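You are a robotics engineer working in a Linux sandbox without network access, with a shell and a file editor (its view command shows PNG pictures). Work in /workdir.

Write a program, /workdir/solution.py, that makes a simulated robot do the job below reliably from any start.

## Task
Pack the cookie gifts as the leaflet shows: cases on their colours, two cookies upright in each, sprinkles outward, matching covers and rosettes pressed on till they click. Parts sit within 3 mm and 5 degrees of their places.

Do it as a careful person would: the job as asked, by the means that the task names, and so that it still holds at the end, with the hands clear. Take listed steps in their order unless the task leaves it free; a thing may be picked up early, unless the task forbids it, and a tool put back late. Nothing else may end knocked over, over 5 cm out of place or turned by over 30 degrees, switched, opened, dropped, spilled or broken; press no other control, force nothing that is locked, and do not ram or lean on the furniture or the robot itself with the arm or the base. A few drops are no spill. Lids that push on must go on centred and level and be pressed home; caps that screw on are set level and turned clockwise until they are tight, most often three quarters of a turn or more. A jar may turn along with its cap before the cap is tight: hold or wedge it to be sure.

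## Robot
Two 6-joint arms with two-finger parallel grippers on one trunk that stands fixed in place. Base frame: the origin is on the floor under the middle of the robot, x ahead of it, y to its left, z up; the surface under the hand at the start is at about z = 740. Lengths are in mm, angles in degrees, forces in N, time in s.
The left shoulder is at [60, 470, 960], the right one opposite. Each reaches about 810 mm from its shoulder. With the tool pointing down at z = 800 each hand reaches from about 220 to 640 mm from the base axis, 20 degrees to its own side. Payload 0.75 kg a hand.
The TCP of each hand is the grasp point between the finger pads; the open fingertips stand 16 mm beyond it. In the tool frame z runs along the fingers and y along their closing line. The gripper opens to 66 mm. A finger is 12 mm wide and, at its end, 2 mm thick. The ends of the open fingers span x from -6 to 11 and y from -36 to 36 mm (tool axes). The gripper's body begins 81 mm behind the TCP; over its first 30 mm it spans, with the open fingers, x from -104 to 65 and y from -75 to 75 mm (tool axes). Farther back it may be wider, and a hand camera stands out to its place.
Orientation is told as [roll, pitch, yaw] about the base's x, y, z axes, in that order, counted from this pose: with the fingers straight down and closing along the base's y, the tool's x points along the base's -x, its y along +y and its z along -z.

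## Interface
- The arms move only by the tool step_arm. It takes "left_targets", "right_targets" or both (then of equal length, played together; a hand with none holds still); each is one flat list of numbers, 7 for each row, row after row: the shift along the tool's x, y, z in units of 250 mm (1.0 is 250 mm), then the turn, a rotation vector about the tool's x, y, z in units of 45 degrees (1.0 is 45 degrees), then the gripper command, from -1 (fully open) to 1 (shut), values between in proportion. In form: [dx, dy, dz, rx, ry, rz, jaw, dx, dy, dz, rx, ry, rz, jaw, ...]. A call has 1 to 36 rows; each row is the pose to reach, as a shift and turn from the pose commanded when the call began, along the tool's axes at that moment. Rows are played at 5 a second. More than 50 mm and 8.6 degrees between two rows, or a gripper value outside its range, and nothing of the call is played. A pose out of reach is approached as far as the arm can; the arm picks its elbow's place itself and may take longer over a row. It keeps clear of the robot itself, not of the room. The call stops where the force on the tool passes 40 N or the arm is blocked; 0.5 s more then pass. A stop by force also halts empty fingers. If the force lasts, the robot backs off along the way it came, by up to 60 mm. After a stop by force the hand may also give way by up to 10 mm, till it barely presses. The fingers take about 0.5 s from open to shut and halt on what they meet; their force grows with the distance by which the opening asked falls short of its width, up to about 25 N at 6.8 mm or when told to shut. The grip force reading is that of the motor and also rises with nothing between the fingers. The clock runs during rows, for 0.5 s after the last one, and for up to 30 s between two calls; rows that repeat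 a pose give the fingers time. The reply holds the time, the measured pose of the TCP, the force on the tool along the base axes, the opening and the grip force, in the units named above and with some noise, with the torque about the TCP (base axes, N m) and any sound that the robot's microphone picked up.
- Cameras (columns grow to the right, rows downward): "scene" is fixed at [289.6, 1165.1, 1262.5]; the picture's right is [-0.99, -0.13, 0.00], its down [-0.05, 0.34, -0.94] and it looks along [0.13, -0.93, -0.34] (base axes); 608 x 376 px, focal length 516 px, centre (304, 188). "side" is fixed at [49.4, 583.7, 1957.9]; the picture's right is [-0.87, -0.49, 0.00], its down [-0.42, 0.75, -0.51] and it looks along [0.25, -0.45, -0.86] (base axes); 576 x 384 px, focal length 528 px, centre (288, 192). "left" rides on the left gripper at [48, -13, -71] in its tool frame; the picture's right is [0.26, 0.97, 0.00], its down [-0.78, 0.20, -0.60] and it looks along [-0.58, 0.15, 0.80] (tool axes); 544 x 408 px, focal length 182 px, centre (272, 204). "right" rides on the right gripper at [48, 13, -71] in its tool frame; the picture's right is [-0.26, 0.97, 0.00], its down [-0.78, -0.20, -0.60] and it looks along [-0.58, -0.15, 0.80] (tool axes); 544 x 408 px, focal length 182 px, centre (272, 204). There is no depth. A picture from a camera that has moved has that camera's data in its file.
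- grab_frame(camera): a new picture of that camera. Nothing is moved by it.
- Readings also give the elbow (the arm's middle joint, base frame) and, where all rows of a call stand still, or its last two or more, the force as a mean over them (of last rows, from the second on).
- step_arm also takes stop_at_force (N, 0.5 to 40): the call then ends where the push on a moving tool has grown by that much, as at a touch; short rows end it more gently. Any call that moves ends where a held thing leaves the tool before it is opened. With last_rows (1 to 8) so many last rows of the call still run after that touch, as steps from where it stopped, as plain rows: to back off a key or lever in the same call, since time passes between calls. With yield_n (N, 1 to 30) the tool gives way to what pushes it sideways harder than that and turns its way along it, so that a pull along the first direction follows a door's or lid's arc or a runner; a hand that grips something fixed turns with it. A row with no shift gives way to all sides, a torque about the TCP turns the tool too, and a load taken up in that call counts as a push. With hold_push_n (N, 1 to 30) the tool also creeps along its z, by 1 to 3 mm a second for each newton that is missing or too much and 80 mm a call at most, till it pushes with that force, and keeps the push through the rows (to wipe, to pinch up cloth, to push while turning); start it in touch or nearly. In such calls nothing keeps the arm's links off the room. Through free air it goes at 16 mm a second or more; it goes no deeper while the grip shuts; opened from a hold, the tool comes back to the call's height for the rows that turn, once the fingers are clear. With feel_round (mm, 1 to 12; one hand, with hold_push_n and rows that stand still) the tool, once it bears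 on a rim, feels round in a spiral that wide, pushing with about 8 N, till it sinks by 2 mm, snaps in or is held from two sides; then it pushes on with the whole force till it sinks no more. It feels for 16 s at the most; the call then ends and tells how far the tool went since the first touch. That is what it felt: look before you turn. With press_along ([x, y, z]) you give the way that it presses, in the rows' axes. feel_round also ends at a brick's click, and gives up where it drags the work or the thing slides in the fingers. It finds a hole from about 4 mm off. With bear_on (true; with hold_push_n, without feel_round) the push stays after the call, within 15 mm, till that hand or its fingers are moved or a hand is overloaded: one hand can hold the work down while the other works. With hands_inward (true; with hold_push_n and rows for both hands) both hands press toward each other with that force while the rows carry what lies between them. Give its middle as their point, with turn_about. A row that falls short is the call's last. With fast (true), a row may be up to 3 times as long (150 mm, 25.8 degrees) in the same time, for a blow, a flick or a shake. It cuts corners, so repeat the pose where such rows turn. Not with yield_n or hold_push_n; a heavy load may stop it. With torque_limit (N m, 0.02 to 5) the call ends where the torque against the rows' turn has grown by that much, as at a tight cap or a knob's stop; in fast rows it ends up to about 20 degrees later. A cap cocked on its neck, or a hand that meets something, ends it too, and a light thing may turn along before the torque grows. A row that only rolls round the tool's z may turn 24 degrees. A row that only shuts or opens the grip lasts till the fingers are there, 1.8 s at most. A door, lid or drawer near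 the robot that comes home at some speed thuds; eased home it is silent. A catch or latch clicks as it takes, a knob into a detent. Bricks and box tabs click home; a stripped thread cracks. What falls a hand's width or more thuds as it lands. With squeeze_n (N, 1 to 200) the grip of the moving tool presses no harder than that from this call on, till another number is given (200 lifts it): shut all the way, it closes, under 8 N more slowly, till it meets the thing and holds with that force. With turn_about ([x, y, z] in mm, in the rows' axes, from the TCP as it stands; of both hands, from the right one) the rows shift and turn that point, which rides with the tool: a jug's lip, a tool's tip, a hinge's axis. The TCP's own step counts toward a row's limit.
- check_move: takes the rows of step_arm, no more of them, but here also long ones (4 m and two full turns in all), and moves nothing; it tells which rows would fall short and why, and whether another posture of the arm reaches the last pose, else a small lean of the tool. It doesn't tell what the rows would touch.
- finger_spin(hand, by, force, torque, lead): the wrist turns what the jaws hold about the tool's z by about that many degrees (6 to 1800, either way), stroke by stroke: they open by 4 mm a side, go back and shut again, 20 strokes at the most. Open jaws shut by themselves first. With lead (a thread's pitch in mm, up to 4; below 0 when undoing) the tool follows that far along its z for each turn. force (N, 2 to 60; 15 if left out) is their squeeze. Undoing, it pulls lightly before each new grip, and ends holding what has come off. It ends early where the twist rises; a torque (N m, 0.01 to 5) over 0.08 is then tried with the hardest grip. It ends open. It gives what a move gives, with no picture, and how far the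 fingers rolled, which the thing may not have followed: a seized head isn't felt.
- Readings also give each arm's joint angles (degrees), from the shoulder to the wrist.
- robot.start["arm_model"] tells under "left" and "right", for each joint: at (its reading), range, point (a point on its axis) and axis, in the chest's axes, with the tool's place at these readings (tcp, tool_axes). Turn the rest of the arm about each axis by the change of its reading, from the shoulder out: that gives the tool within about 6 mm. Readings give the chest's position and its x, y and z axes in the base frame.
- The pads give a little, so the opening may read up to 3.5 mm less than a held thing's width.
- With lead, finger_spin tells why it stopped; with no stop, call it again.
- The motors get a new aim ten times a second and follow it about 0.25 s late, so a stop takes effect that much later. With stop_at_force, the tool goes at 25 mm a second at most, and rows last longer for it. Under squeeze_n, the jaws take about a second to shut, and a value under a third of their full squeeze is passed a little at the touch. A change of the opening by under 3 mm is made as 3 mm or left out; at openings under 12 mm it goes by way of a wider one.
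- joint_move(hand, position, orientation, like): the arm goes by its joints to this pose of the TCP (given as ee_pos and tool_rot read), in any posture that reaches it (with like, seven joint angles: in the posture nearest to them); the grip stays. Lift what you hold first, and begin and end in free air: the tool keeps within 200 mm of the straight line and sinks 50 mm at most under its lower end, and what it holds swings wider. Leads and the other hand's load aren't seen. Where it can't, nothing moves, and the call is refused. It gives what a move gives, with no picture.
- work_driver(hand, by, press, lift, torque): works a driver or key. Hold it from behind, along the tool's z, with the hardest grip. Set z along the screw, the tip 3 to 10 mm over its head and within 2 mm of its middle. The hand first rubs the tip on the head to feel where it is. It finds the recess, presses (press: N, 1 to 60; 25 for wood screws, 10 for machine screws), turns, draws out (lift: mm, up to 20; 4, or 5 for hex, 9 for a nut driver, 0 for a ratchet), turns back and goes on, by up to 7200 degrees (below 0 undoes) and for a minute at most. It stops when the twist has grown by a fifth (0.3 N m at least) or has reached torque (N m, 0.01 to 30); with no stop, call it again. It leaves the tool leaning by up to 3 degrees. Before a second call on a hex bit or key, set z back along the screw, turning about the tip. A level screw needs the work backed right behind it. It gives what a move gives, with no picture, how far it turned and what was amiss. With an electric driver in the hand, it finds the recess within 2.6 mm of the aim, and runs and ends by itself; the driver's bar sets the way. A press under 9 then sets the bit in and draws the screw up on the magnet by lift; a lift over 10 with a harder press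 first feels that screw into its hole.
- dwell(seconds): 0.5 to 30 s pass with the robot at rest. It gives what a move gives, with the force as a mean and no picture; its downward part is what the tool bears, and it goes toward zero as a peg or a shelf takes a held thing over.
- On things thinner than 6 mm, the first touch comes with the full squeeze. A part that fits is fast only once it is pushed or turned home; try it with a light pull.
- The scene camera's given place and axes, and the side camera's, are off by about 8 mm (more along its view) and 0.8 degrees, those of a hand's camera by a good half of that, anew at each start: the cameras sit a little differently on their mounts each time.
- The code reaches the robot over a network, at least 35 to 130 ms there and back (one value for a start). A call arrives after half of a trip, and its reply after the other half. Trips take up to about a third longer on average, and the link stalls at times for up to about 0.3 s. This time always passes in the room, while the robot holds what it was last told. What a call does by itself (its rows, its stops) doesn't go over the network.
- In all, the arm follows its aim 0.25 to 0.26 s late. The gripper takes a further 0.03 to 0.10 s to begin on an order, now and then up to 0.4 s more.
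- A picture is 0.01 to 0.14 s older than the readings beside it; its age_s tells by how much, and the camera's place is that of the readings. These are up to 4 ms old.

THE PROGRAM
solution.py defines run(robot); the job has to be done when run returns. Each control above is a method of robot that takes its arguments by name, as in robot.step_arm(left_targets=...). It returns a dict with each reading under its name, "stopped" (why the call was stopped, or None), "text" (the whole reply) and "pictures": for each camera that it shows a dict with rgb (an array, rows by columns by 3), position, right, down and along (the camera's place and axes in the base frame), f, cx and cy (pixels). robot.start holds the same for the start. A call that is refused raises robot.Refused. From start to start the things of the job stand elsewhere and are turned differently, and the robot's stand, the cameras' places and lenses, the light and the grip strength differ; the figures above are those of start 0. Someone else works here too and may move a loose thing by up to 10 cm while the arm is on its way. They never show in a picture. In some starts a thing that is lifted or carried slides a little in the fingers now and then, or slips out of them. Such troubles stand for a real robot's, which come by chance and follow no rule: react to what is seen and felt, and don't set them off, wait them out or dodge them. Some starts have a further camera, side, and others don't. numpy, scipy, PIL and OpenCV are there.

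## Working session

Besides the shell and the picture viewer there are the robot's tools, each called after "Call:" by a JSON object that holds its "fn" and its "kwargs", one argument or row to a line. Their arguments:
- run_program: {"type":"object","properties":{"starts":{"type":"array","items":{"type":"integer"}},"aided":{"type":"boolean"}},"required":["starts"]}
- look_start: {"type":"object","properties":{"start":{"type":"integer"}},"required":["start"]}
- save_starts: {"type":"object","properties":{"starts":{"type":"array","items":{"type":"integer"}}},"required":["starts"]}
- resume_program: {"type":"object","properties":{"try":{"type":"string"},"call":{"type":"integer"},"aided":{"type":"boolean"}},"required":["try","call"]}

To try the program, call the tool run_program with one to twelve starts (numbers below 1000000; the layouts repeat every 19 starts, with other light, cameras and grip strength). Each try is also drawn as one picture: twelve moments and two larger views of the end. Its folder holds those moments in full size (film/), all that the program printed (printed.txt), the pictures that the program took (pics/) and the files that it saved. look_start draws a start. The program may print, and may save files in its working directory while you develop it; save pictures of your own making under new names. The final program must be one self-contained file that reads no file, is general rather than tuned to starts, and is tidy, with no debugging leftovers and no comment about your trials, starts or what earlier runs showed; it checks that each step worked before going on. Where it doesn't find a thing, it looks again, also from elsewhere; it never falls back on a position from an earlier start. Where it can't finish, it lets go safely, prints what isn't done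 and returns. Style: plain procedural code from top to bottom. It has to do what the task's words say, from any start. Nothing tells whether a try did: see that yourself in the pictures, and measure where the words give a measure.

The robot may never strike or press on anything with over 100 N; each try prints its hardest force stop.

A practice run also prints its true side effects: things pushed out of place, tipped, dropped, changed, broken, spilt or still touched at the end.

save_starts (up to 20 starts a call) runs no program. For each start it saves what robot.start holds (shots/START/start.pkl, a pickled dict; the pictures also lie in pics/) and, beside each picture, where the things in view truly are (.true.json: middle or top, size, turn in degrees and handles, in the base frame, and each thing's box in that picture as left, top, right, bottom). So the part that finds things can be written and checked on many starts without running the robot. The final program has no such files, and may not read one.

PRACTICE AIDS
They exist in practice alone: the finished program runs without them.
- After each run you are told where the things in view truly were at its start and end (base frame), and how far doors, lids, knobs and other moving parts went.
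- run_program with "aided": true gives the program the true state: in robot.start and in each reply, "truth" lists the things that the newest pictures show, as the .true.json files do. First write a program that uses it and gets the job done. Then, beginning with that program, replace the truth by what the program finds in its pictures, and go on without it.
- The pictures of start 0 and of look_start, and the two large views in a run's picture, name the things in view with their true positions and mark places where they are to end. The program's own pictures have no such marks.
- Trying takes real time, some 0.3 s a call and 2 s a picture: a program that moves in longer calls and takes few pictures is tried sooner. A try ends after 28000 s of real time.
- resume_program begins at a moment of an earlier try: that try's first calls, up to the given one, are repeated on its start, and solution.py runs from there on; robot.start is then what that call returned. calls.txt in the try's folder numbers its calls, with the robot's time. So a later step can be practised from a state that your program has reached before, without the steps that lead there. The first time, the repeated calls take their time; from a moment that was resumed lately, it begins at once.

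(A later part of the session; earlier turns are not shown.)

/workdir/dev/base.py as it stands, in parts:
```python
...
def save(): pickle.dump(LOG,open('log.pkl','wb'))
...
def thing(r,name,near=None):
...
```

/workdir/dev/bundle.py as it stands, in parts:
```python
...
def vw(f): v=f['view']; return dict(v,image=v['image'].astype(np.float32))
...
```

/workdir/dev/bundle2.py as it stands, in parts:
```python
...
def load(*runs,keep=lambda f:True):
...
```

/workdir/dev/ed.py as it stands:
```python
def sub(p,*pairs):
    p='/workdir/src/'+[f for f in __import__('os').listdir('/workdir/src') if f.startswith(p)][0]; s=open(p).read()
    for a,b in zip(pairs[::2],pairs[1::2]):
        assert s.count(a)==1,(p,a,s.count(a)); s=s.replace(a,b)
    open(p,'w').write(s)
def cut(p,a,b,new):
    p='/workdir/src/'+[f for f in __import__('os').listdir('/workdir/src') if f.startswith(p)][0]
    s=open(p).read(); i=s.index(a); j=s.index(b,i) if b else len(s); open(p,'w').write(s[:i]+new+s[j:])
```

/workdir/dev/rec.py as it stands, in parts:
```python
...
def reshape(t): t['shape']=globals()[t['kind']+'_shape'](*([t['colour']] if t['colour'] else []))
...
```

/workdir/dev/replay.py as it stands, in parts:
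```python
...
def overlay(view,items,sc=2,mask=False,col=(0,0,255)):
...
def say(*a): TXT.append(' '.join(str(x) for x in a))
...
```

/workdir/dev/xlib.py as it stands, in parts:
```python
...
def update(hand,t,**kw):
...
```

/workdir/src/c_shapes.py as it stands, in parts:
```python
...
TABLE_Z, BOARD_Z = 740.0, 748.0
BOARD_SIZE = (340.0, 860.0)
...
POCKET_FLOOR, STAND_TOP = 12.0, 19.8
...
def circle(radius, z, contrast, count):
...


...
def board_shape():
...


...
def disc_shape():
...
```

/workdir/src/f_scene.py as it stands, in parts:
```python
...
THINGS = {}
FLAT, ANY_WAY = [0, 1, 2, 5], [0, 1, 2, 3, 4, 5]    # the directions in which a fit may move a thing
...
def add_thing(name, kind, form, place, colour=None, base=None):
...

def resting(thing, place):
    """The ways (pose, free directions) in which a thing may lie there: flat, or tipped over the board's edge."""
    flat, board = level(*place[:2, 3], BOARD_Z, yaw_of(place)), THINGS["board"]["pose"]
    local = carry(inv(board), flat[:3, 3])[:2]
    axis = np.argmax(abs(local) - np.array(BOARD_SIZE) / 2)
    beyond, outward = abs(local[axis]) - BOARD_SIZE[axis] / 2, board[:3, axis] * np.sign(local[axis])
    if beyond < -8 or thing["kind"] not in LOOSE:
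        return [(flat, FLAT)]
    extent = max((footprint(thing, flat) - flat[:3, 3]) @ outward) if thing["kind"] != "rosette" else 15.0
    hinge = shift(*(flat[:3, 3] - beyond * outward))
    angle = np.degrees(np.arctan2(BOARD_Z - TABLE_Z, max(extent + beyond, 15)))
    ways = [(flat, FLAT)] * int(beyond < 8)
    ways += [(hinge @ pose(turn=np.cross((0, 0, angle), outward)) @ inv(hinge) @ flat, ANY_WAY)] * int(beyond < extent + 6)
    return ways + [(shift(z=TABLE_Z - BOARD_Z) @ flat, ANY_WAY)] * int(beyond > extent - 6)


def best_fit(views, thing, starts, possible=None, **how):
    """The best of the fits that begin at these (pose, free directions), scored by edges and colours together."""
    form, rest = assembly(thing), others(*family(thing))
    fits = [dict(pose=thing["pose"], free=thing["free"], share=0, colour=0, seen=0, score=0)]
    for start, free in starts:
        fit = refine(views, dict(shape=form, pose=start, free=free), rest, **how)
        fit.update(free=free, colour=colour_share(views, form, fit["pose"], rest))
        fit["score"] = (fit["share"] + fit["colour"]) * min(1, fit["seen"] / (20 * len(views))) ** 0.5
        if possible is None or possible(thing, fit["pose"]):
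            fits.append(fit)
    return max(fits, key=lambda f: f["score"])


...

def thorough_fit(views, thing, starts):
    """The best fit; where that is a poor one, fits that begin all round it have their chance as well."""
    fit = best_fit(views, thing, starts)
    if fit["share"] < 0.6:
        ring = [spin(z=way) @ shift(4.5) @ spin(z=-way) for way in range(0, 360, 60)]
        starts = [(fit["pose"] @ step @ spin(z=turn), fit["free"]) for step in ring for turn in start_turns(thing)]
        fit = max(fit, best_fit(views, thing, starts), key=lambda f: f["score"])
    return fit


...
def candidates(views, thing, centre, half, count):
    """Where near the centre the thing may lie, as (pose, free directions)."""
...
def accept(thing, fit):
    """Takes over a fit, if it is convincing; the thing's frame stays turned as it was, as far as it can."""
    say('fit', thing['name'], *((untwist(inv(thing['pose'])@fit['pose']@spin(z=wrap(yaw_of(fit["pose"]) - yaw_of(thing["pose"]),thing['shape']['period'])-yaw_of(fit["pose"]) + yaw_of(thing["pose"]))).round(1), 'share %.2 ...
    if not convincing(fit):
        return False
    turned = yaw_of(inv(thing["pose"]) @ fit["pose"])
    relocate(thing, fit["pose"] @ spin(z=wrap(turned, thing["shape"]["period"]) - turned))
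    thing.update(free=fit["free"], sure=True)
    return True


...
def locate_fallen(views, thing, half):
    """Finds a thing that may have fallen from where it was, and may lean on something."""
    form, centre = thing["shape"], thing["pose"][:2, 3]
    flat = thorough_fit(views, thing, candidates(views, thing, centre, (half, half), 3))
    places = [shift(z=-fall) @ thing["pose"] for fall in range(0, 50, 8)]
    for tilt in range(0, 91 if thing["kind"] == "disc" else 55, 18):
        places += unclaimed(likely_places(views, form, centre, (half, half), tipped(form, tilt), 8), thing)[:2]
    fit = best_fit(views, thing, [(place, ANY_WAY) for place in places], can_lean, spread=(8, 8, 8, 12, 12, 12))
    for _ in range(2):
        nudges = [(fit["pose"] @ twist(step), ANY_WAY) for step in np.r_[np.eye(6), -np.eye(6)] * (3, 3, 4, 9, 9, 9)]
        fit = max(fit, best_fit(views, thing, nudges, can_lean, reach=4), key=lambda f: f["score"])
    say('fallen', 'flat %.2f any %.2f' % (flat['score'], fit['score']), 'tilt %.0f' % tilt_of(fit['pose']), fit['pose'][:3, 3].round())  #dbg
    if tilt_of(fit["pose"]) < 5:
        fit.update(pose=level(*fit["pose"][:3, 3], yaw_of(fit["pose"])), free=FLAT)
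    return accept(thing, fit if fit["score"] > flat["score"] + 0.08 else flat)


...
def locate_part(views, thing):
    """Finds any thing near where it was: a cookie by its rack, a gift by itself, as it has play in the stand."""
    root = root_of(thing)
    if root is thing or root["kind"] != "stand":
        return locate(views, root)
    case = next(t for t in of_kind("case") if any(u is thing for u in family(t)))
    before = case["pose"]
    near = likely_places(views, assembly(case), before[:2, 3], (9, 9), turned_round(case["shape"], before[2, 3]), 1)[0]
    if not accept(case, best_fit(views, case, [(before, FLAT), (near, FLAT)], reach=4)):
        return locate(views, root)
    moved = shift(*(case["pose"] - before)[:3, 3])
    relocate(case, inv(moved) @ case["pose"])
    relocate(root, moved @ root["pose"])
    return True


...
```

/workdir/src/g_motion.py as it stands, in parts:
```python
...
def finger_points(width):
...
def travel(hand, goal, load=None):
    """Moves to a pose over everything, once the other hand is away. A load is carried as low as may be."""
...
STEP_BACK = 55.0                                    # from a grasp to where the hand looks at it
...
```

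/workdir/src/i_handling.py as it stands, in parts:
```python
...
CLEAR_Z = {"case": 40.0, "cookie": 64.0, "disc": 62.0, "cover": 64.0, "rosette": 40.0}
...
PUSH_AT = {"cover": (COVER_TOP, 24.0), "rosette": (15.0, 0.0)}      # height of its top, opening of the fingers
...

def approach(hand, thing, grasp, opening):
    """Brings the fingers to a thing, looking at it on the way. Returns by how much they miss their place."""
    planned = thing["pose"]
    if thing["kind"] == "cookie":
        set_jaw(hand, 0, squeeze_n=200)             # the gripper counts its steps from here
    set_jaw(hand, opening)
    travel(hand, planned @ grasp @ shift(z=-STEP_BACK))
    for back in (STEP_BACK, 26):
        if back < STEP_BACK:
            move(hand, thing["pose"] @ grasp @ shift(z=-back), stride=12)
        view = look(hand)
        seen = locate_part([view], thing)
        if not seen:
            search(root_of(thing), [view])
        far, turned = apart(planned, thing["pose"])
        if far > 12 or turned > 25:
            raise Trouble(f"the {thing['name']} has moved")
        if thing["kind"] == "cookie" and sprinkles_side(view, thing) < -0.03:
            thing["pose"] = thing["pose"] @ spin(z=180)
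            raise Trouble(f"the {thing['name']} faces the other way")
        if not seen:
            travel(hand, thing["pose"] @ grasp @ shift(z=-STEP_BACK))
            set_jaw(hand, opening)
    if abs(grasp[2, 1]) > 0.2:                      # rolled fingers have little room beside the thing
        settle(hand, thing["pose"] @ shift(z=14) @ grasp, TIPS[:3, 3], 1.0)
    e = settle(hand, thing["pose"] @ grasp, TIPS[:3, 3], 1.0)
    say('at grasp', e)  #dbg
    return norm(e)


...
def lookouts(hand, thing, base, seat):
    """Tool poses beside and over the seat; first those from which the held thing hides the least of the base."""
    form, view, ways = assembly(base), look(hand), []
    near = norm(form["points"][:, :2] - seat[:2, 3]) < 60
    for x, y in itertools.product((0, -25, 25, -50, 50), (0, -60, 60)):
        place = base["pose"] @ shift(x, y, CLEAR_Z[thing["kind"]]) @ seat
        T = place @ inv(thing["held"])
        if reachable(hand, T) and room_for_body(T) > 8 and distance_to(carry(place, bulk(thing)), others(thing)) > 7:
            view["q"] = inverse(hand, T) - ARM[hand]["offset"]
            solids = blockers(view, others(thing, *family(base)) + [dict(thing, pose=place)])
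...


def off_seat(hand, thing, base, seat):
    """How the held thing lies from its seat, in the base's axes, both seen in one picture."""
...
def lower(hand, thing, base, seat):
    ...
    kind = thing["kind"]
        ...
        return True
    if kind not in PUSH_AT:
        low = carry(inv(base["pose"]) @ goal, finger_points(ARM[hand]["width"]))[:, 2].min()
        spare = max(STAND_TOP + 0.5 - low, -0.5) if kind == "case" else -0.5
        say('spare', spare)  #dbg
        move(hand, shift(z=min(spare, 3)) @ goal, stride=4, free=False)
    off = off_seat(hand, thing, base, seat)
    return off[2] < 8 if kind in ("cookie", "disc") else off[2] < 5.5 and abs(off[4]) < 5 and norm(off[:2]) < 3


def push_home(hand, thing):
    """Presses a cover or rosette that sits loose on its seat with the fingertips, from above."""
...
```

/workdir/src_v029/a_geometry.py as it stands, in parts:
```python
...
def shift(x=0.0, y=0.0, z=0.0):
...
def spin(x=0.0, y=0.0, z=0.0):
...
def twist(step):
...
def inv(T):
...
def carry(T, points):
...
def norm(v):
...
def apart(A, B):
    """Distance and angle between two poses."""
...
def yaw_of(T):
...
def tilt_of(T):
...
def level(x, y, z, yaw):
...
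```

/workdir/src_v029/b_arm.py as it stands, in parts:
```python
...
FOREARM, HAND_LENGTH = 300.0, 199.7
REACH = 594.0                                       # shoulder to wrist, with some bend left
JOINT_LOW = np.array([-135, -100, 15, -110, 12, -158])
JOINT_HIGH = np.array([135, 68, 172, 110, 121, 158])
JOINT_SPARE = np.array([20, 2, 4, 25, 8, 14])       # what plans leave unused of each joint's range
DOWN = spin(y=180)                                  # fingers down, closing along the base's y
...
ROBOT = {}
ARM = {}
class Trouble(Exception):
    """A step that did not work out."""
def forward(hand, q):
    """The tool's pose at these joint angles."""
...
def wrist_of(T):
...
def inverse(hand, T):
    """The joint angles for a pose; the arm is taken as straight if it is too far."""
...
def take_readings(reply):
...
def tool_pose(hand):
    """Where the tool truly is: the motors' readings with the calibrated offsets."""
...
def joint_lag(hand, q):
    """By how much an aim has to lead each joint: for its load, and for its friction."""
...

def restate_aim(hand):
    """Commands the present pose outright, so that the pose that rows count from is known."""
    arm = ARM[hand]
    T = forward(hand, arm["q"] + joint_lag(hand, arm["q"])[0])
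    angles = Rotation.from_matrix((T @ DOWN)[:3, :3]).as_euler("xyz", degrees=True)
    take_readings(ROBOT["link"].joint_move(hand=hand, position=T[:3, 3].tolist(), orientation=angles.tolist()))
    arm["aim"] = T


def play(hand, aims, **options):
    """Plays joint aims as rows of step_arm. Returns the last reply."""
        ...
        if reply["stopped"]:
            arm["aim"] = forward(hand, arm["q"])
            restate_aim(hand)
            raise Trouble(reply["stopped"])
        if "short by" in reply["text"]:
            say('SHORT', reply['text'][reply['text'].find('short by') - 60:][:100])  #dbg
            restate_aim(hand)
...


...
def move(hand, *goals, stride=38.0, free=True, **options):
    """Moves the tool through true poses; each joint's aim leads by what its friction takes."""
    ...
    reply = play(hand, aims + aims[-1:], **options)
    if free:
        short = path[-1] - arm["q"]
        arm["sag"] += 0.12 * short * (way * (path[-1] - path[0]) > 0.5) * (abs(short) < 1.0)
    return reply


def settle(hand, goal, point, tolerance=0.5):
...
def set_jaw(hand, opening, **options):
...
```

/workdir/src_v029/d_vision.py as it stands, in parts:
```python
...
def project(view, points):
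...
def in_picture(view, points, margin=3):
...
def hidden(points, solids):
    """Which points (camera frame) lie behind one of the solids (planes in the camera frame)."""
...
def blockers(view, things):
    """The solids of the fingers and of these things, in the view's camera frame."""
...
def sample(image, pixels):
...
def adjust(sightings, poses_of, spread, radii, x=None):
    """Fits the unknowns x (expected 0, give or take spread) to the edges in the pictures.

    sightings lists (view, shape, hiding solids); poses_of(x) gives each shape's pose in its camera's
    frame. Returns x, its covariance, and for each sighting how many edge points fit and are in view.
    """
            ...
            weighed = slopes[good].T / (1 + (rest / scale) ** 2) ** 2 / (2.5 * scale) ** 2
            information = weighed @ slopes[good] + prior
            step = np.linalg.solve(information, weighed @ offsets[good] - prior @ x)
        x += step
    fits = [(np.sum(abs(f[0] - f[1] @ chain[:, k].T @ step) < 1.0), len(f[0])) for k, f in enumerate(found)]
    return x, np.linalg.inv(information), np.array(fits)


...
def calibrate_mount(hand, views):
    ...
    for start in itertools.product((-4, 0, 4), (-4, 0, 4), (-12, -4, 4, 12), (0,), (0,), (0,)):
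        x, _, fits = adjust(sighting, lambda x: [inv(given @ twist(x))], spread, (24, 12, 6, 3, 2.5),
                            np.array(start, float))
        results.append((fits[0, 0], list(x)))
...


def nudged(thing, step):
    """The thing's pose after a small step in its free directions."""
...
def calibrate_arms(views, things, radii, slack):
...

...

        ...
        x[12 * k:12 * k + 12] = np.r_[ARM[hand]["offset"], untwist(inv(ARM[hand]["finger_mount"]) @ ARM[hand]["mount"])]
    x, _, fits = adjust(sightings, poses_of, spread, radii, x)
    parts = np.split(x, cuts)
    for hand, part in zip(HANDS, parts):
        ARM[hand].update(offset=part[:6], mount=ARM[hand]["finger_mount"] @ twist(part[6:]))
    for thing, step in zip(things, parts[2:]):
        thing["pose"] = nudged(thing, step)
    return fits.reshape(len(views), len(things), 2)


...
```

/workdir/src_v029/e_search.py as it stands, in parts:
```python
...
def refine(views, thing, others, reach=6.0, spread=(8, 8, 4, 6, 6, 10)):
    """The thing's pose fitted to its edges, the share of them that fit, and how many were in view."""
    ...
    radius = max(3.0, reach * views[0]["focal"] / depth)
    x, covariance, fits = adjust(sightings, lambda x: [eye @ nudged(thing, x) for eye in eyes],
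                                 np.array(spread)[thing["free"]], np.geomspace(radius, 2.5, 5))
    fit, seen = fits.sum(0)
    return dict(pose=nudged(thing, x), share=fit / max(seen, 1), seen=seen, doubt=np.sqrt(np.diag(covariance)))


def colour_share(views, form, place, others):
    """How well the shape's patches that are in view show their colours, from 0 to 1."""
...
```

```bash
cd /workdir && cat > tmp/e1.py <<'E'
exec(open('/workdir/dev/ed.py').read())
# 4, 5
sub('b_','''REACH = 594.0                                       # shoulder to wrist, with some bend left
''','''REACH = 594.0                                       # shoulder to wrist, with some bend left
TRUNK_X = 165.0                                     # the wrist and the gripper's motor stay ahead of this
''',
'''        return False
    q = inverse(hand, T) - ARM[hand]["offset"]
''','''        return False
    if wrist_of(T)[0] - 80 * max(T[0, 0], 0) < TRUNK_X - 30 * spare:
        return False
    q = inverse(hand, T) - ARM[hand]["offset"]
''',
'''    T = forward(hand, arm["q"] + joint_lag(hand, arm["q"])[0])
    angles = Rotation.from_matrix((T @ DOWN)[:3, :3]).as_euler("xyz", degrees=True)
    take_readings(ROBOT["link"].joint_move(hand=hand, position=T[:3, 3].tolist(), orientation=angles.tolist()))
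    arm["aim"] = T
''','''    T = forward(hand, arm["q"] + joint_lag(hand, arm["q"])[0])
    angles = Rotation.from_matrix((T @ DOWN)[:3, :3]).as_euler("xyz", degrees=True)
    arm.update(aim=T, aim_known=False)
    with contextlib.suppress(ROBOT["link"].Refused):
        take_readings(ROBOT["link"].joint_move(hand=hand, position=T[:3, 3].tolist(), orientation=angles.tolist()))
        arm["aim_known"] = True
''',
'''            arm["aim"] = forward(hand, arm["q"])
            restate_aim(hand)
            raise Trouble(reply["stopped"])
        if "short by" in reply["text"]:
''','''            restate_aim(hand)
            raise Trouble(reply["stopped"])
        if "short by" in reply["text"] or not arm["aim_known"]:
''',
'''    if free:
        short = path[-1] - arm["q"]
''','''    if free:
        if apart(tool_pose(hand), goals[-1])[0] > 25:
            restate_aim(hand)
            raise Trouble("the hand did not get to its place")
        short = path[-1] - arm["q"]
''')
# 1
sub('f_','''def thorough_fit(views, thing, starts):''','''def thorough_fit(views, thing, starts, **how):''',
'''    fit = best_fit(views, thing, starts)
    if fit["share"] < 0.6:''','''    fit = best_fit(views, thing, starts, **how)
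    if fit["share"] < 0.9:''',
'''        fit = max(fit, best_fit(views, thing, starts), key''','''        fit = max(fit, best_fit(views, thing, starts, **how), key''',
'''accept(case, best_fit(views, case,''','''accept(case, thorough_fit(views, case,''',
'''"""The best fit; where that is a poor one, fits that begin all round it have their chance as well."""''',
'''"""The best fit; unless that is a very good one, fits that begin all round it have their chance as well."""''')
# 2, 3, 6
sub('i_','''    if kind not in PUSH_AT:
        low = carry(inv(base["pose"]) @ goal, finger_points(ARM[hand]["width"]))[:, 2].min()
        spare = max(STAND_TOP + 0.5 - low, -0.5) if kind == "case" else -0.5
        say('spare', spare)  #dbg
        move(hand, shift(z=min(spare, 3)) @ goal, stride=4, free=False)
    off = off_seat(hand, thing, base, seat)
    return off[2] < 8 if kind in ("cookie", "disc") else off[2] < 5.5 and abs(off[4]) < 5 and norm(off[:2]) < 3
''','''    if kind not in PUSH_AT:
        low = carry(inv(base["pose"]) @ goal, finger_points(ARM[hand]["width"]))[:, 2].min()
        spare = np.clip(STAND_TOP + 0.5 - low, -0.5, 3) if kind == "case" else -0.5
        say('spare', spare)  #dbg
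        move(hand, shift(z=spare) @ goal, stride=4, free=False)
    off = off_seat(hand, thing, base, seat)
    if kind == "case":
        return off[2] < spare + 2.5 and abs(off[4]) < 3 and norm(off[:2]) < 3
    return off[2] < 5.5 and abs(off[4]) < 5 and norm(off[:2]) < 3 if kind in PUSH_AT else off[2] < 8
''',
'''    for x, y in itertools.product((0, -25, 25, -50, 50), (0, -60, 60)):
        place = base["pose"] @ shift(x, y, CLEAR_Z[thing["kind"]]) @ seat
        T = place @ inv(thing["held"])
        if reachable''','''    for x, y in itertools.product((0, -25, 25, -50, 50), (0, -25, 25, -60, 60)):
        place = base["pose"] @ shift(x, y, CLEAR_Z[thing["kind"]]) @ seat
        T = place @ inv(thing["held"])
        if (x or y) and not over_board(place, 20):
            continue
        if reachable''',
'''    planned = thing["pose"]
    if thing["kind"] == "cookie":
        set_jaw(hand, 0, squeeze_n=200)             # the gripper counts its steps from here
    set_jaw(hand, opening)
    travel(hand, planned @ grasp @ shift(z=-STEP_BACK))
    for back''','''    planned = thing["pose"]
    face(hand, thing, grasp, opening)
    for back''',
'''            travel(hand, thing["pose"] @ grasp @ shift(z=-STEP_BACK))
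            set_jaw(hand, opening)
''','''            face(hand, thing, grasp, opening)
''',
'''def approach(hand, thing, grasp, opening):
''','''def face(hand, thing, grasp, opening):
    """Brings the hand to a step back from its grasp."""
    if thing["kind"] == "cookie":
        set_jaw(hand, 0, squeeze_n=200)             # the gripper counts its steps from here
    set_jaw(hand, opening)
    travel(hand, thing["pose"] @ grasp @ shift(z=-STEP_BACK))


def approach(hand, thing, grasp, opening):
''')
sub('f_','''def resting(thing, place):''','''def over_board(place, margin):
    """Whether what falls from this place lands on the board."""
    return bool(np.all(abs(carry(inv(THINGS["board"]["pose"]), place[:3, 3])[:2]) < np.array(BOARD_SIZE) / 2 - margin))


def resting(thing, place):''')
E
python tmp/e1.py; cat dev/replay.py
```

```text
import pickle, numpy as np, cv2, glob, sys, os, json
np.set_printoptions(precision=2,suppress=True,linewidth=200)
class End(BaseException): pass
_IDX={}
def loadpic(run,n,c,meta):
    if run not in _IDX: _IDX[run]=[(f,json.load(open(f))) for f in sorted(glob.glob(run+'/pics/*.json'),key=lambda f:int(os.path.basename(f).split('_')[0])) if 'true' not in f]
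    f=[f for f,j in _IDX[run] if f.endswith(c+'.json') and np.allclose(j['position'],meta['position'],atol=.06) and abs(j.get('age_s',0)-meta.get('age_s',0))<6e-4]
    d=dict(meta); d['file']=f[0][:-5]+'.png'; d['rgb']=cv2.imread(d['file'])[...,::-1].copy(); return d
class Fake:
    class Refused(Exception): pass
    def __init__(s,run,hook=None):
        D=pickle.load(open(run+'/log.pkl','rb')); s.run=run; s.log=D['log']; s.n=0; s.hook=hook; s.snap=D['snap']; s.start=dict(D['start'])
        s.base=0
        if os.path.exists(run+'/calls.txt'): s.base=len(open(run+'/calls.txt').read().strip().split('\n'))-len(s.log)
        s.start['pictures']={c:loadpic(run,s.base,c,p) for c,p in s.start['pictures'].items() if c in('left','right') and not s.base}
    def __getattr__(s,name):
        def f(**kw):
            if s.n>=len(s.log): raise End('log ended')
            n,k,r=s.log[s.n]
            if n!=name: raise End(f'call {s.n+1}: {name} instead of {n}')
            s.n+=1; r=dict(r)
            if 'refused' in r: raise s.Refused(r['refused'])
            r['pictures']={c:loadpic(s.run,s.n+s.base,c,p) for c,p in r['pictures'].items()}
            if s.hook: s.hook(s.n,name,kw,r)
            return r
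        return f
def source(*extra):
    return ''.join(open(f).read() for f in sorted(glob.glob('/workdir/src/*.py'))+list(extra))
from PIL import Image
sys.path.insert(0,'/workdir/dev'); from mont import mont
def views_of(run):
    F=Fake(run); start_arms(F); V=[]
    while F.n<len(F.log):
        n,k,r=F.log[F.n]
        if n=='grab_frame': V.append(look(k['camera'])); V[-1]['n']=F.n
        else:
            F.n+=1
            if 'left_width' in r: take_readings(r)
    return F,V
def overlay(view,items,sc=2,mask=False,col=(0,0,255)):
    im=cv2.resize(np.clip(view['image'],0,255).astype(np.uint8),None,fx=sc,fy=sc,interpolation=cv2.INTER_CUBIC)
    if mask: m=cv2.resize(finger_mask(view),None,fx=sc,fy=sc)>.5; im[m,1]=im[m,1]//2+60
    for form,seen,solids in items:
        for u in outline(view,form,seen,solids)[1]: cv2.circle(im,tuple(int(v) for v in np.round((u+.5)*sc*4-2)),4,col,-1,cv2.LINE_AA,2)
    return im
def truth_of(st):
    o={}
    for f in glob.glob(f'/workdir/shots/{st%19}/pics/*.true.json'):
        for t in json.load(open(f))['things']: o[(t['name'],tuple(t['centre']))]=t
    return list(o.values())
TXT=[]
def say(*a): TXT.append(' '.join(str(x) for x in a))
def snap(tag): pass
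def replay(run,upto=None,src=None):
    """Runs the run's own program on its log; every refine is recorded in FITS."""
    global FITS,F
    s=src or open(run+'/solution.py').read().split('# ======== development wrapper')[0]; exec(s,globals()); FITS=[]; F=Fake(run); rf=refine; lk=look; ROBOT['truth']=None
    if upto: F.log=F.log[:upto]
    def refine2(views,thing,oth,*a,**k):
        f=rf(views,thing,oth,*a,**k); FITS.append(dict(n=views[-1].get('n'),views=views,thing=dict(thing),others=[dict(o) for o in oth],fit=f)); return f
    def look2(h): v=lk(h); v['n']=F.n; VIEWS[F.n]=v; return v
    globals().update(refine=refine2,look=look2,VIEWS={})
    try: globals()['run'](F)
    except End as e: print('replay:',e)
    globals().update(refine=rf,look=lk)
def showfit(n,sc=1.4,crop=(0,0,544,300)):
    v=VIEWS[n]; it=[(f['thing']['shape'],inv(view_camera(v))@f['fit']['pose'],blockers(v,f['others'])) for f in FITS if f['n']==n]
    im=overlay(v,it,sc); c=[int(x*sc) for x in crop]; return im[c[1]:c[3],c[0]:c[2]]
def truth(*a): pass
```

```bash
cd /workdir && cat > tmp/v2.py <<'E'
exec(open('/workdir/dev/bundle2.py').read())
import collections
for run,name in(('030_start0','cookie 4'),('030_start25','cookie 3'),('030_start5','cookie 2')):
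    fs=load(run,keep=lambda f:f['kind']=='disc' and f['name']==name and not f['held'])
    last={}
    for f in fs:
        if f['n'] not in last or f['score']>last[f['n']]['score']: last[f['n']]=f
    for n,f in last.items(): print(run,n,f['pose'][:3,3].round(1),round(yaw_of(f['pose'])),round(tilt_of(f['pose'])),'%.2f'%f['score'],'cam',f['view']['camera'][:3,3].round())
E
python tmp/v2.py; python tmp/v1.py
```

```text
030_start0 211 [ 547.7 -126.2  742.7] -115 0 1.15 cam [ 469. -143.  885.]
030_start0 213 [ 548.1 -125.9  742.4] -112 0 1.23 cam [ 478. -152.  853.]
030_start0 384 [ 550.8 -126.3  740.2] 177 0 1.33 cam [ 495. -134.  902.]
030_start0 386 [ 547.6 -126.7  741. ] 176 0 1.19 cam [ 522. -135.  871.]
030_start0 417 [ 543.9 -128.7  742.3] -109 0 1.33 cam [ 565. -106.  903.]
030_start0 419 [ 544.3 -128.6  742.4] -109 0 1.23 cam [ 564. -104.  872.]
030_start0 447 [ 548.4 -125.1  744.6] -147 0 1.28 cam [ 482. -162.  891.]
030_start0 449 [ 547.8 -125.5  742.7] -147 0 1.29 cam [ 489. -151.  857.]
030_start0 476 [ 548.7 -126.1  741.6] -113 0 1.23 cam [ 468. -141.  883.]
030_start0 478 [ 549.2 -126.7  741.2] -112 0 1.12 cam [ 476. -132.  849.]
030_start0 508 [ 550.5 -126.3  740.8] 176 0 1.31 cam [ 495. -135.  898.]
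030_start0 510 [ 548.9 -126.8  743.1] 178 0 1.25 cam [ 519. -135.  867.]
030_start0 539 [ 551.5 -122.6  740.3] 177 0 1.30 cam [ 501. -139.  900.]
030_start0 541 [ 548.6 -122.8  744.8] -112 0 1.26 cam [ 524. -135.  866.]
030_start0 556 [ 551.5 -122.9  740.9] 177 0 1.28 cam [ 498. -135.  904.]
030_start25 270 [487.3  58.6 745.9] 38 0 1.65 cam [517.  66. 894.]
030_start25 272 [487.5  58.7 746.2] 38 0 1.57 cam [519.  64. 863.]
030_start25 286 [481.   54.4 745.5] 69 0 1.49 cam [504.  80. 894.]
030_start25 300 [482.   54.7 749.5] 68 0 1.46 cam [506. 169. 839.]
030_start25 302 [480.1  50.9 747.1] 68 0 1.43 cam [503. 151. 816.]
030_start25 330 [376.4  -6.  789.9] 112 92 1.13 cam [313.   6. 887.]
030_start5 204 [470.   12.6 744.5] -139 0 1.67 cam [421.  89. 871.]
030_start5 206 [468.5  14.6 746.8] -138 0 1.59 cam [427.  79. 839.]
030_start5 220 [460.1  23.2 745.4] -78 0 1.72 cam [376.  15. 873.]
030_start5 224 [453.2  22.2 743.4] -77 0 1.76 cam [481. -12. 896.]
030_start5 226 [453.6  21.5 744.6] -77 0 1.70 cam [471.   4. 871.]
030_start5 259 [455.9  22.4 743.7] -75 0 1.76 cam [482. -13. 896.]
030_start5 261 [456.   21.6 744.5] -75 0 1.68 cam [475.   4. 870.]
030_start5 291 [359.3   2.4 789.3] -52 90 1.11 cam [207.  23. 830.]
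384 [ 550.8 -126.3  740.2] 177
417 [ 543.9 -128.7  742.3] -109
```

View /workdir/tmp/a.png

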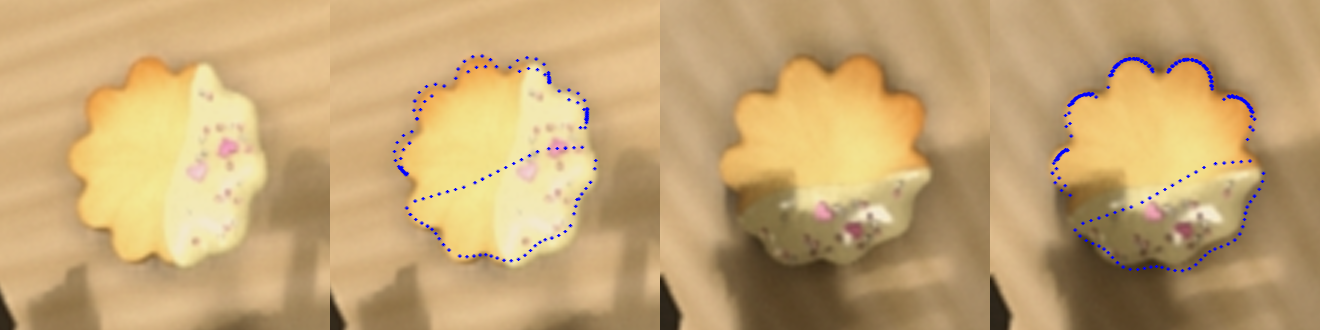

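```bash
cd /workdir && cat > tmp/e2.py <<'E'
exec(open('/workdir/dev/ed.py').read())
sub('e_','''    return dict(pose=nudged(thing, x), share=fit / max(seen, 1), seen=seen, doubt=np.sqrt(np.diag(covariance)))
''','''    return dict(pose=nudged(thing, x), share=fit / max(seen, 1), seen=seen)
''','''    x, covariance, fits = adjust(sightings, lambda x: [eye @ nudged(thing, x) for eye in eyes],
                                 np.array(spread)[thing["free"]], np.geomspace(radius, 2.5, 5))
''','''    x, fits = adjust(sightings, lambda x: [eye @ nudged(thing, x) for eye in eyes],
                     np.array(spread)[thing["free"]], np.geomspace(radius, 2.5, 5))
''',
'''def colour_share(''','''def iced_half_ahead(views, place, others):
    """A disc's pose, turned about its axis so that its x points to its paler half."""
    spots, way = np.array([e[:3] for radius in (9, 15, 20) for e in circle(radius, 7, "any", 18)]), np.zeros(3)
    for view in views:
        points = carry(inv(view_camera(view)) @ place, spots)
        clear = in_picture(view, points) & ~hidden(points, blockers(view, others))
        if clear.mean() > 0.7:
            r, _, b = sample(view["image"], project(view, points[clear])[None])[0].T
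            pale = np.clip(b / (r + 4), 0, 0.8)
            way += (pale - pale.mean()) @ spots[clear]
    return place @ spin(z=np.degrees(np.arctan2(way[1], way[0])))


def colour_share(''')
sub('d_','''Returns x, its covariance, and for each sighting how many edge points fit and are in view.''','''Returns x, and for each sighting how many edge points fit and how many are in view.''',
'''            information = weighed @ slopes[good] + prior
            step = np.linalg.solve(information, weighed @ offsets[good] - prior @ x)
''','''            step = np.linalg.solve(weighed @ slopes[good] + prior, weighed @ offsets[good] - prior @ x)
''','''    return x, np.linalg.inv(information), np.array(fits)''','''    return x, np.array(fits)''',
'''        x, _, fits = adjust(sighting, lambda x: [inv(given @ twist(x))], spread, (24, 12, 6, 3, 2.5),
                            np.array(start, float))''','''        x, fits = adjust(sighting, lambda x: [inv(given @ twist(x))], spread, (24, 12, 6, 3, 2.5), np.array(start, float))''',
'''    x, _, fits = adjust(sightings, poses_of, spread, radii, x)
    parts = np.split(x, cuts)
''','''    parts = np.split(adjust(sightings, poses_of, spread, radii, x)[0], cuts)
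''','''        thing["pose"] = nudged(thing, step)
    return fits.reshape(len(views), len(things), 2)
''','''        thing["pose"] = nudged(thing, step)
''')
sub('f_','''        fit = refine(views, dict(shape=form, pose=start, free=free), rest, **how)
''','''        model = dict(shape=form, pose=start, free=free)
        if thing["kind"] == "disc" and "held" not in thing:     # it tells little by its outline of its turn and height
            model.update(pose=iced_half_ahead(views, start, rest), free=[0, 1, 5] if free == FLAT else free)
        fit = refine(views, model, rest, **how)
''',
'''    flat = thorough_fit(views, thing, candidates(views, thing, centre, (half, half), 3))
    places''','''    places''',
'''    say('fallen', 'flat''','''    flat = thorough_fit(views, thing, candidates(views, thing, centre, (half, half), 3) + resting(thing, fit["pose"]))
    say('fallen', 'flat''',
'''    if tilt_of(fit["pose"]) < 5:
        fit.update(pose=level(*fit["pose"][:3, 3], yaw_of(fit["pose"])), free=FLAT)
    return accept(thing, fit if fit["score"] > flat["score"] + 0.08 else flat)
''','''    if fit["score"] < flat["score"] + 0.08 or (tilt_of(fit["pose"]) < 5 and fit["pose"][2, 3] < BOARD_Z + 5):
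        return accept(thing, flat)
    if tilt_of(fit["pose"]) < 5:
        fit.update(pose=level(*fit["pose"][:3, 3], yaw_of(fit["pose"])), free=FLAT)
    return accept(thing, fit)
''')
E
python tmp/e2.py
cat > tmp/v3.py <<'E'
exec(open('/workdir/dev/bundle2.py').read())
def view_camera(v): return v['camera']
o=[]
for run,name in(('030_start0','cookie 4'),('030_start25','cookie 3'),('030_start5','cookie 2')):
    fs=load(run,keep=lambda f:f['kind']=='disc' and f['name']==name and not f['held'] and tilt_of(f['pose'])<1)
    last={}
    for f in fs: last.setdefault(f['n'],f)
    for n,f in last.items():
        v=vw(f); blockers=lambda view,things,f=f: f['solids']
        ARM[v['hand']]=dict(mount=inv(v['tool'])@v['camera'])
        THINGS.clear(); t=add_thing(name,'disc',disc_shape(),level(*f['start'][:2,3],748,yaw_of(f['start'])))
        g=thorough_fit([v],t,[(t['pose'],FLAT)]+candidates([v],t,t['pose'][:2,3],(14,14),2))
        print(run,n,g['pose'][:3,3].round(1),round(yaw_of(g['pose'])),'%.2f %.2f'%(g['share'],g['colour']),'was',f['pose'][:3,3].round(1),round(yaw_of(f['pose'])))
        if n in(211,384,417,447,508,541,270,302,204,224):
            c=project(v,carry(inv(v['camera']),g['pose'][:3,3])).astype(int)
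            im=overlay(v,[(t['shape'],inv(v['camera'])@g['pose'],f['solids'])],3); o.append(im[3*(c[1]-48):3*(c[1]+42),3*(c[0]-45):3*(c[0]+45)])
Image.fromarray(np.vstack([np.hstack(o[:5]),np.hstack(o[5:10])])).save('/workdir/tmp/a.png')
E
python tmp/v3.py
```

```text
Traceback (most recent call last):
  File "/workdir/tmp/v3.py", line 12, in <module>
    g=thorough_fit([v],t,[(t['pose'],FLAT)]+candidates([v],t,t['pose'][:2,3],(14,14),2))
                                            ~~~~~~~~~~^^^^^^^^^^^^^^^^^^^^^^^^^^^^^^^^^
  File "<string>", line 972, in candidates
  File "<string>", line 912, in resting
KeyError: 'board'
```

View /workdir/tmp/a.png

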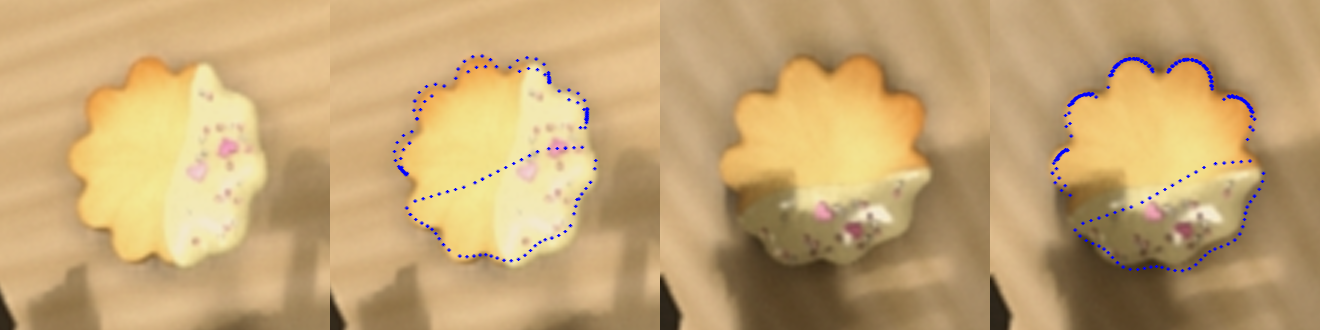

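```bash
cd /workdir && sed -i "s/THINGS.clear(); /THINGS.clear(); add_thing('board','board',board_shape(),level(465,0,748,0)); /" tmp/v3.py && python tmp/v3.py
```

```text
030_start0 211 [ 546.  -126.6  748. ] -119 0.41 0.63 was [ 545.8 -124.8  746.7] -123
030_start0 213 [ 544.5 -125.2  748. ] -114 0.40 0.64 was [ 548.1 -125.9  742.4] -112
030_start0 384 [ 547.4 -128.4  748. ] -113 0.53 0.71 was [ 549.2 -126.4  743.6] 178
030_start0 386 [ 546.7 -128.   748. ] -113 0.49 0.65 was [ 548.1 -126.   741.9] 174
030_start0 417 [ 543.9 -128.6  748. ] -109 0.70 0.56 was [ 543.9 -128.7  742.3] -109
030_start0 419 [ 544.4 -128.6  748. ] -109 0.64 0.54 was [ 544.3 -128.6  742.4] -109
030_start0 447 [ 545.3 -128.5  748. ] -112 0.44 0.74 was [ 547.5 -125.9  746.6] -148
030_start0 449 [ 544.8 -128.1  748. ] -113 0.47 0.69 was [ 547.8 -125.5  742.9] -147
030_start0 476 [ 543.5 -125.5  748. ] -114 0.49 0.65 was [ 548.7 -126.1  741.6] -113
030_start0 478 [ 547.4 -129.1  748. ] -119 0.38 0.56 was [ 549.2 -126.7  741.2] -112
030_start0 508 [ 547.7 -128.3  748. ] -112 0.47 0.73 was [ 549.5 -126.7  743.3] 177
030_start0 510 [ 547.1 -127.7  748. ] -115 0.47 0.70 was [ 549.  -126.8  744. ] 179
030_start0 539 [ 548.4 -125.5  748. ] -113 0.52 0.70 was [ 551.  -123.   743.1] 179
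030_start0 541 [ 548.8 -124.1  748. ] -146 0.39 0.70 was [ 548.6 -122.8  744.8] -112
030_start0 556 [ 548.7 -125.3  748. ] -112 0.50 0.71 was [ 549.8 -124.4  745. ] 177
030_start25 270 [487.4  58.7 748. ] 38 0.73 0.89 was [487.3  58.6 745.9] 38
030_start25 272 [487.8  58.8 748. ] 38 0.62 0.89 was [487.5  58.7 746.2] 38
030_start25 286 [480.7  54.5 748. ] 70 0.71 0.77 was [481.   54.4 745.5] 69
030_start25 300 [481.   52.9 748. ] 70 0.56 0.75 was [482.   54.7 749.5] 68
030_start25 302 [478.9  50.2 748. ] 75 0.38 0.77 was [481.6  54.6 749. ] 70
030_start5 204 [467.4  16.  748. ] -137 0.60 0.94 was [470.   12.6 744.5] -139
030_start5 206 [467.5  15.7 748. ] -138 0.66 0.91 was [468.5  14.6 746.8] -138
030_start5 220 [459.3  23.2 748. ] -78 0.64 0.95 was [460.1  23.2 745.4] -78
030_start5 224 [453.8  22.1 748. ] -76 0.58 0.98 was [453.2  22.2 743.4] -77
030_start5 226 [454.1  21.8 748. ] -75 0.62 0.91 was [453.6  21.5 744.6] -77
030_start5 259 [456.4  22.4 748. ] -73 0.59 0.97 was [455.9  22.4 743.7] -75
030_start5 261 [456.6  21.9 748. ] -73 0.63 0.92 was [456.   21.6 744.5] -75
```

View /workdir/tmp/a.png

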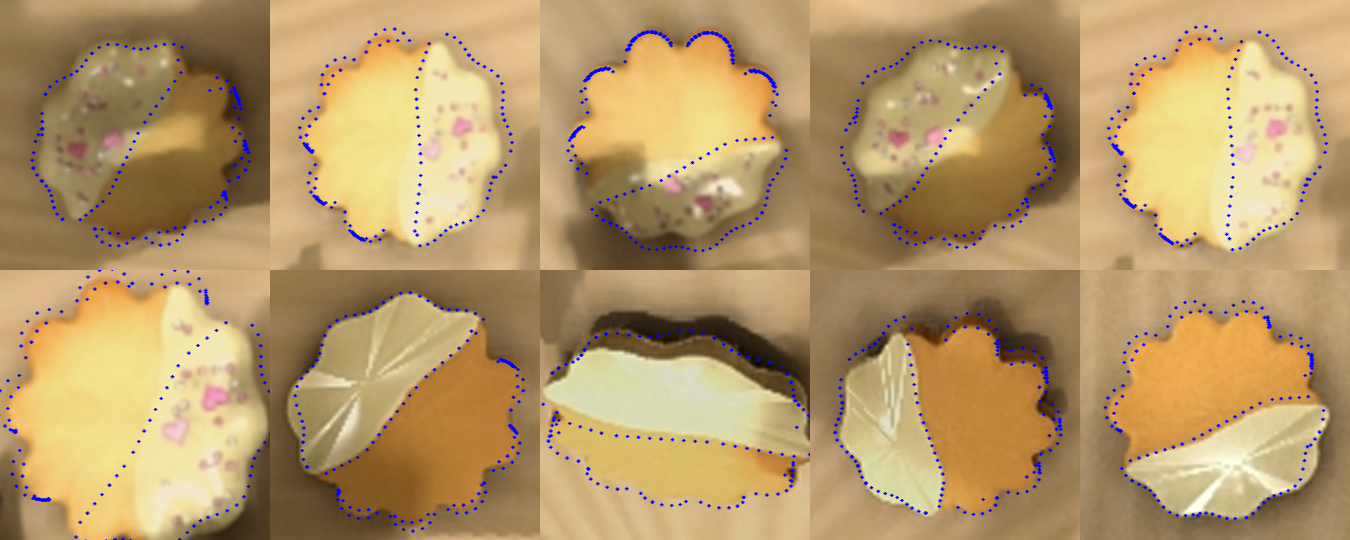

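```bash
cd /workdir && cat > tmp/v4.py <<'E'
exec(open('/workdir/dev/bundle2.py').read())
def view_camera(v): return v['camera']
FS=[]
for run,name in(('030_start0','cookie 4'),('030_start25','cookie 3'),('030_start5','cookie 2')):
    fs=load(run,keep=lambda f:f['kind']=='disc' and f['name']==name and not f['held'] and tilt_of(f['pose'])<1)
    last={}
    for f in fs: last.setdefault(f['n'],f)
    FS+=list(last.values())
for sc,dz in((1,0),(.98,0),(.965,0),(.95,0),(.98,-1),(.965,-1),(.95,-1),(.98,-2),(.965,-2)):
    R=[]
    for f in FS:
        v=vw(f); blockers=lambda view,things,f=f: f['solids']
        ARM[v['hand']]=dict(mount=inv(v['tool'])@v['camera'])
        form=disc_shape(); form['points']=form['points']*(sc,sc,1)+(0,0,dz); form['solids']=form['solids']/(sc,sc,1,1)@shift(z=-dz)
        THINGS.clear(); add_thing('board','board',board_shape(),level(465,0,748,0)); t=add_thing(name,'disc',form,level(*f['start'][:2,3],748,yaw_of(f['start'])))
        g=thorough_fit([v],t,[(t['pose'],FLAT)])
        R.append((g['share'],yaw_of(g['pose'])))
    R=np.array(R); print(sc,dz,R[:15,0].mean().round(2),R[:15,0].min().round(2),R[15:,0].mean().round(2),R[15:,0].min().round(2),R[:15,1].round())
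E
python tmp/v4.py
```

```text
1 0 0.49 0.38 0.61 0.46 [-112. -121. -113. -114. -109. -109. -112. -130. -114. -119. -112. -115. -113. -146. -112.]
0.98 0 0.51 0.33 0.71 0.43 [-111. -134. -148. -112.  -73. -109. -116. -135. -117. -112. -113. -114. -113. -111. -112.]
0.965 0 0.56 0.33 0.69 0.39 [-114. -135. -147. -112.  -74. -109. -113. -114. -117. -112. -146. -113. -114. -112. -146.]
0.95 0 0.61 0.38 0.63 0.41 [-112. -135. -146. -112.  -74. -109. -112. -112. -113. -111. -147. -148. -146. -110. -145.]
0.98 -1 0.53 0.34 0.7 0.37 [-117. -128. -147. -112.  -74. -109. -116. -124. -117. -112. -148. -114. -115. -112. -112.]
0.965 -1 0.59 0.36 0.66 0.43 [-113. -137. -147. -112.  -74. -109. -112. -115. -113. -112. -146. -113. -113. -147. -112.]
0.95 -1 0.64 0.47 0.58 0.46 [-112. -139. -147. -112. -109. -109. -112. -112. -113. -112. -147. -112. -145. -110. -146.]
0.98 -2 0.56 0.37 0.69 0.44 [-114. -116. -147. -112.  -74. -109. -113. -132. -112. -112. -147. -113. -113. -111. -112.]
0.965 -2 0.6 0.38 0.63 0.46 [-112. -135. -147. -112.  -74. -110. -112. -122. -113. -112. -147. -112. -146. -110. -146.]
```

```bash
cd /workdir && cat > tmp/v5.py <<'E'
exec(open('/workdir/dev/bundle2.py').read())
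def view_camera(v): return v['camera']
FS=[]
for run,name in(('030_start0','cookie 4'),('030_start25','cookie 3'),('030_start5','cookie 2')):
    fs=load(run,keep=lambda f:f['kind']=='disc' and f['name']==name and not f['held'] and tilt_of(f['pose'])<1)
    last={}
    for f in fs: last.setdefault(f['n'],f)
    FS+=list(last.values())
FLIP=shift(z=8)@spin(x=180)
for f in FS:
    v=vw(f); blockers=lambda view,things,f=f: f['solids']
    ARM[v['hand']]=dict(mount=inv(v['tool'])@v['camera']); sc=.975
    form=disc_shape(); form['points']=form['points']*(sc,sc,1); form['solids']=form['solids']/(sc,sc,1,1)
    P=iced_half_ahead([v],level(*f['pose'][:2,3],748,0),[]); o=[]
    for fl in(np.eye(4),FLIP):
        for d in(-18,0,18):
            g=refine([v],dict(shape=form,pose=P@spin(z=d)@fl,free=[0,1,5]),[]); o.append('%4.0f %.2f'%(yaw_of(inv(P)@g['pose']@fl),g['share']))
    print(f['run'][-3:],f['n'],'%5.0f'%yaw_of(P),' | '.join(o))
E
python tmp/v5.py
```

```text
rt0 211  -124  -23 0.41 |   -0 0.37 |   12 0.41 |  -22 0.48 |    9 0.42 |   14 0.56
rt0 213  -130  -17 0.46 |   -1 0.28 |   17 0.35 |  -16 0.61 |   -2 0.30 |   18 0.63
rt0 384  -132  -17 0.51 |   -8 0.31 |   18 0.55 |  -16 0.63 |   -9 0.37 |   20 0.71
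rt0 386  -129  -18 0.49 |    1 0.19 |   17 0.55 |  -20 0.55 |   -7 0.28 |   18 0.63
rt0 417   -83  -26 0.70 |    9 0.71 |   10 0.69 |  -26 0.72 |    9 0.74 |   10 0.71
rt0 419  -124  -20 0.71 |   15 0.69 |   15 0.69 |  -21 0.72 |   15 0.69 |   15 0.70
rt0 447  -125  -22 0.54 |    0 0.34 |   12 0.47 |  -22 0.55 |    2 0.34 |   14 0.66
rt0 449  -128  -19 0.50 |    0 0.31 |   17 0.44 |  -19 0.55 |   -0 0.33 |   17 0.62
rt0 476  -124  -16 0.47 |    1 0.35 |   10 0.50 |  -23 0.50 |   10 0.57 |   12 0.61
rt0 478  -127  -20 0.23 |   -4 0.32 |   16 0.41 |  -18 0.52 |   -0 0.19 |   17 0.58
rt0 508  -134  -14 0.47 |   -5 0.34 |   21 0.52 |  -14 0.59 |  -13 0.60 |   21 0.66
rt0 510  -128  -19 0.45 |   -7 0.37 |   16 0.51 |  -20 0.55 |    2 0.16 |   16 0.61
rt0 539  -135  -13 0.43 |   -2 0.33 |   22 0.50 |  -12 0.62 |  -10 0.53 |   23 0.63
rt0 541  -120  -26 0.50 |    8 0.59 |    9 0.60 |  -27 0.60 |    9 0.61 |   10 0.54
rt0 556  -128  -19 0.45 |   -1 0.17 |   17 0.51 |  -18 0.57 |   -7 0.29 |   18 0.66
t25 270    44   -6 0.76 |   -6 0.77 |   31 0.69 |   -7 0.53 |   -6 0.56 |   30 0.66
t25 272    42   -4 0.70 |   -3 0.70 |   24 0.26 |   -6 0.39 |   -4 0.46 |   22 0.33
t25 286    76   -7 0.77 |   -7 0.77 |   30 0.66 |   -7 0.56 |   -7 0.57 |   30 0.66
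t25 300    79  -14 0.50 |   -7 0.51 |   22 0.39 |  -12 0.49 |   -5 0.44 |   21 0.40
t25 302    94  -20 0.41 |   -3 0.34 |   15 0.40 |  -18 0.31 |    1 0.39 |   18 0.36
rt5 204  -125  -14 0.72 |  -13 0.71 |   22 0.57 |  -14 0.58 |   -9 0.54 |   22 0.62
rt5 206  -133   -7 0.64 |   -7 0.65 |   29 0.57 |   -7 0.44 |   -2 0.45 |   21 0.38
rt5 220   -69  -10 0.74 |   -9 0.75 |   26 0.56 |   -9 0.54 |   -9 0.54 |   26 0.60
rt5 224   -69   -8 0.77 |   -7 0.78 |   29 0.57 |   -8 0.67 |   -7 0.66 |   29 0.65
rt5 226   -73   -4 0.75 |   -4 0.74 |   31 0.51 |  -14 0.27 |   -3 0.55 |   32 0.54
rt5 259   -69   -6 0.76 |   -6 0.75 |   30 0.57 |   -6 0.67 |   -5 0.66 |   31 0.66
rt5 261   -72  -13 0.26 |   -3 0.75 |   27 0.37 |  -14 0.25 |   -2 0.55 |   29 0.44
```

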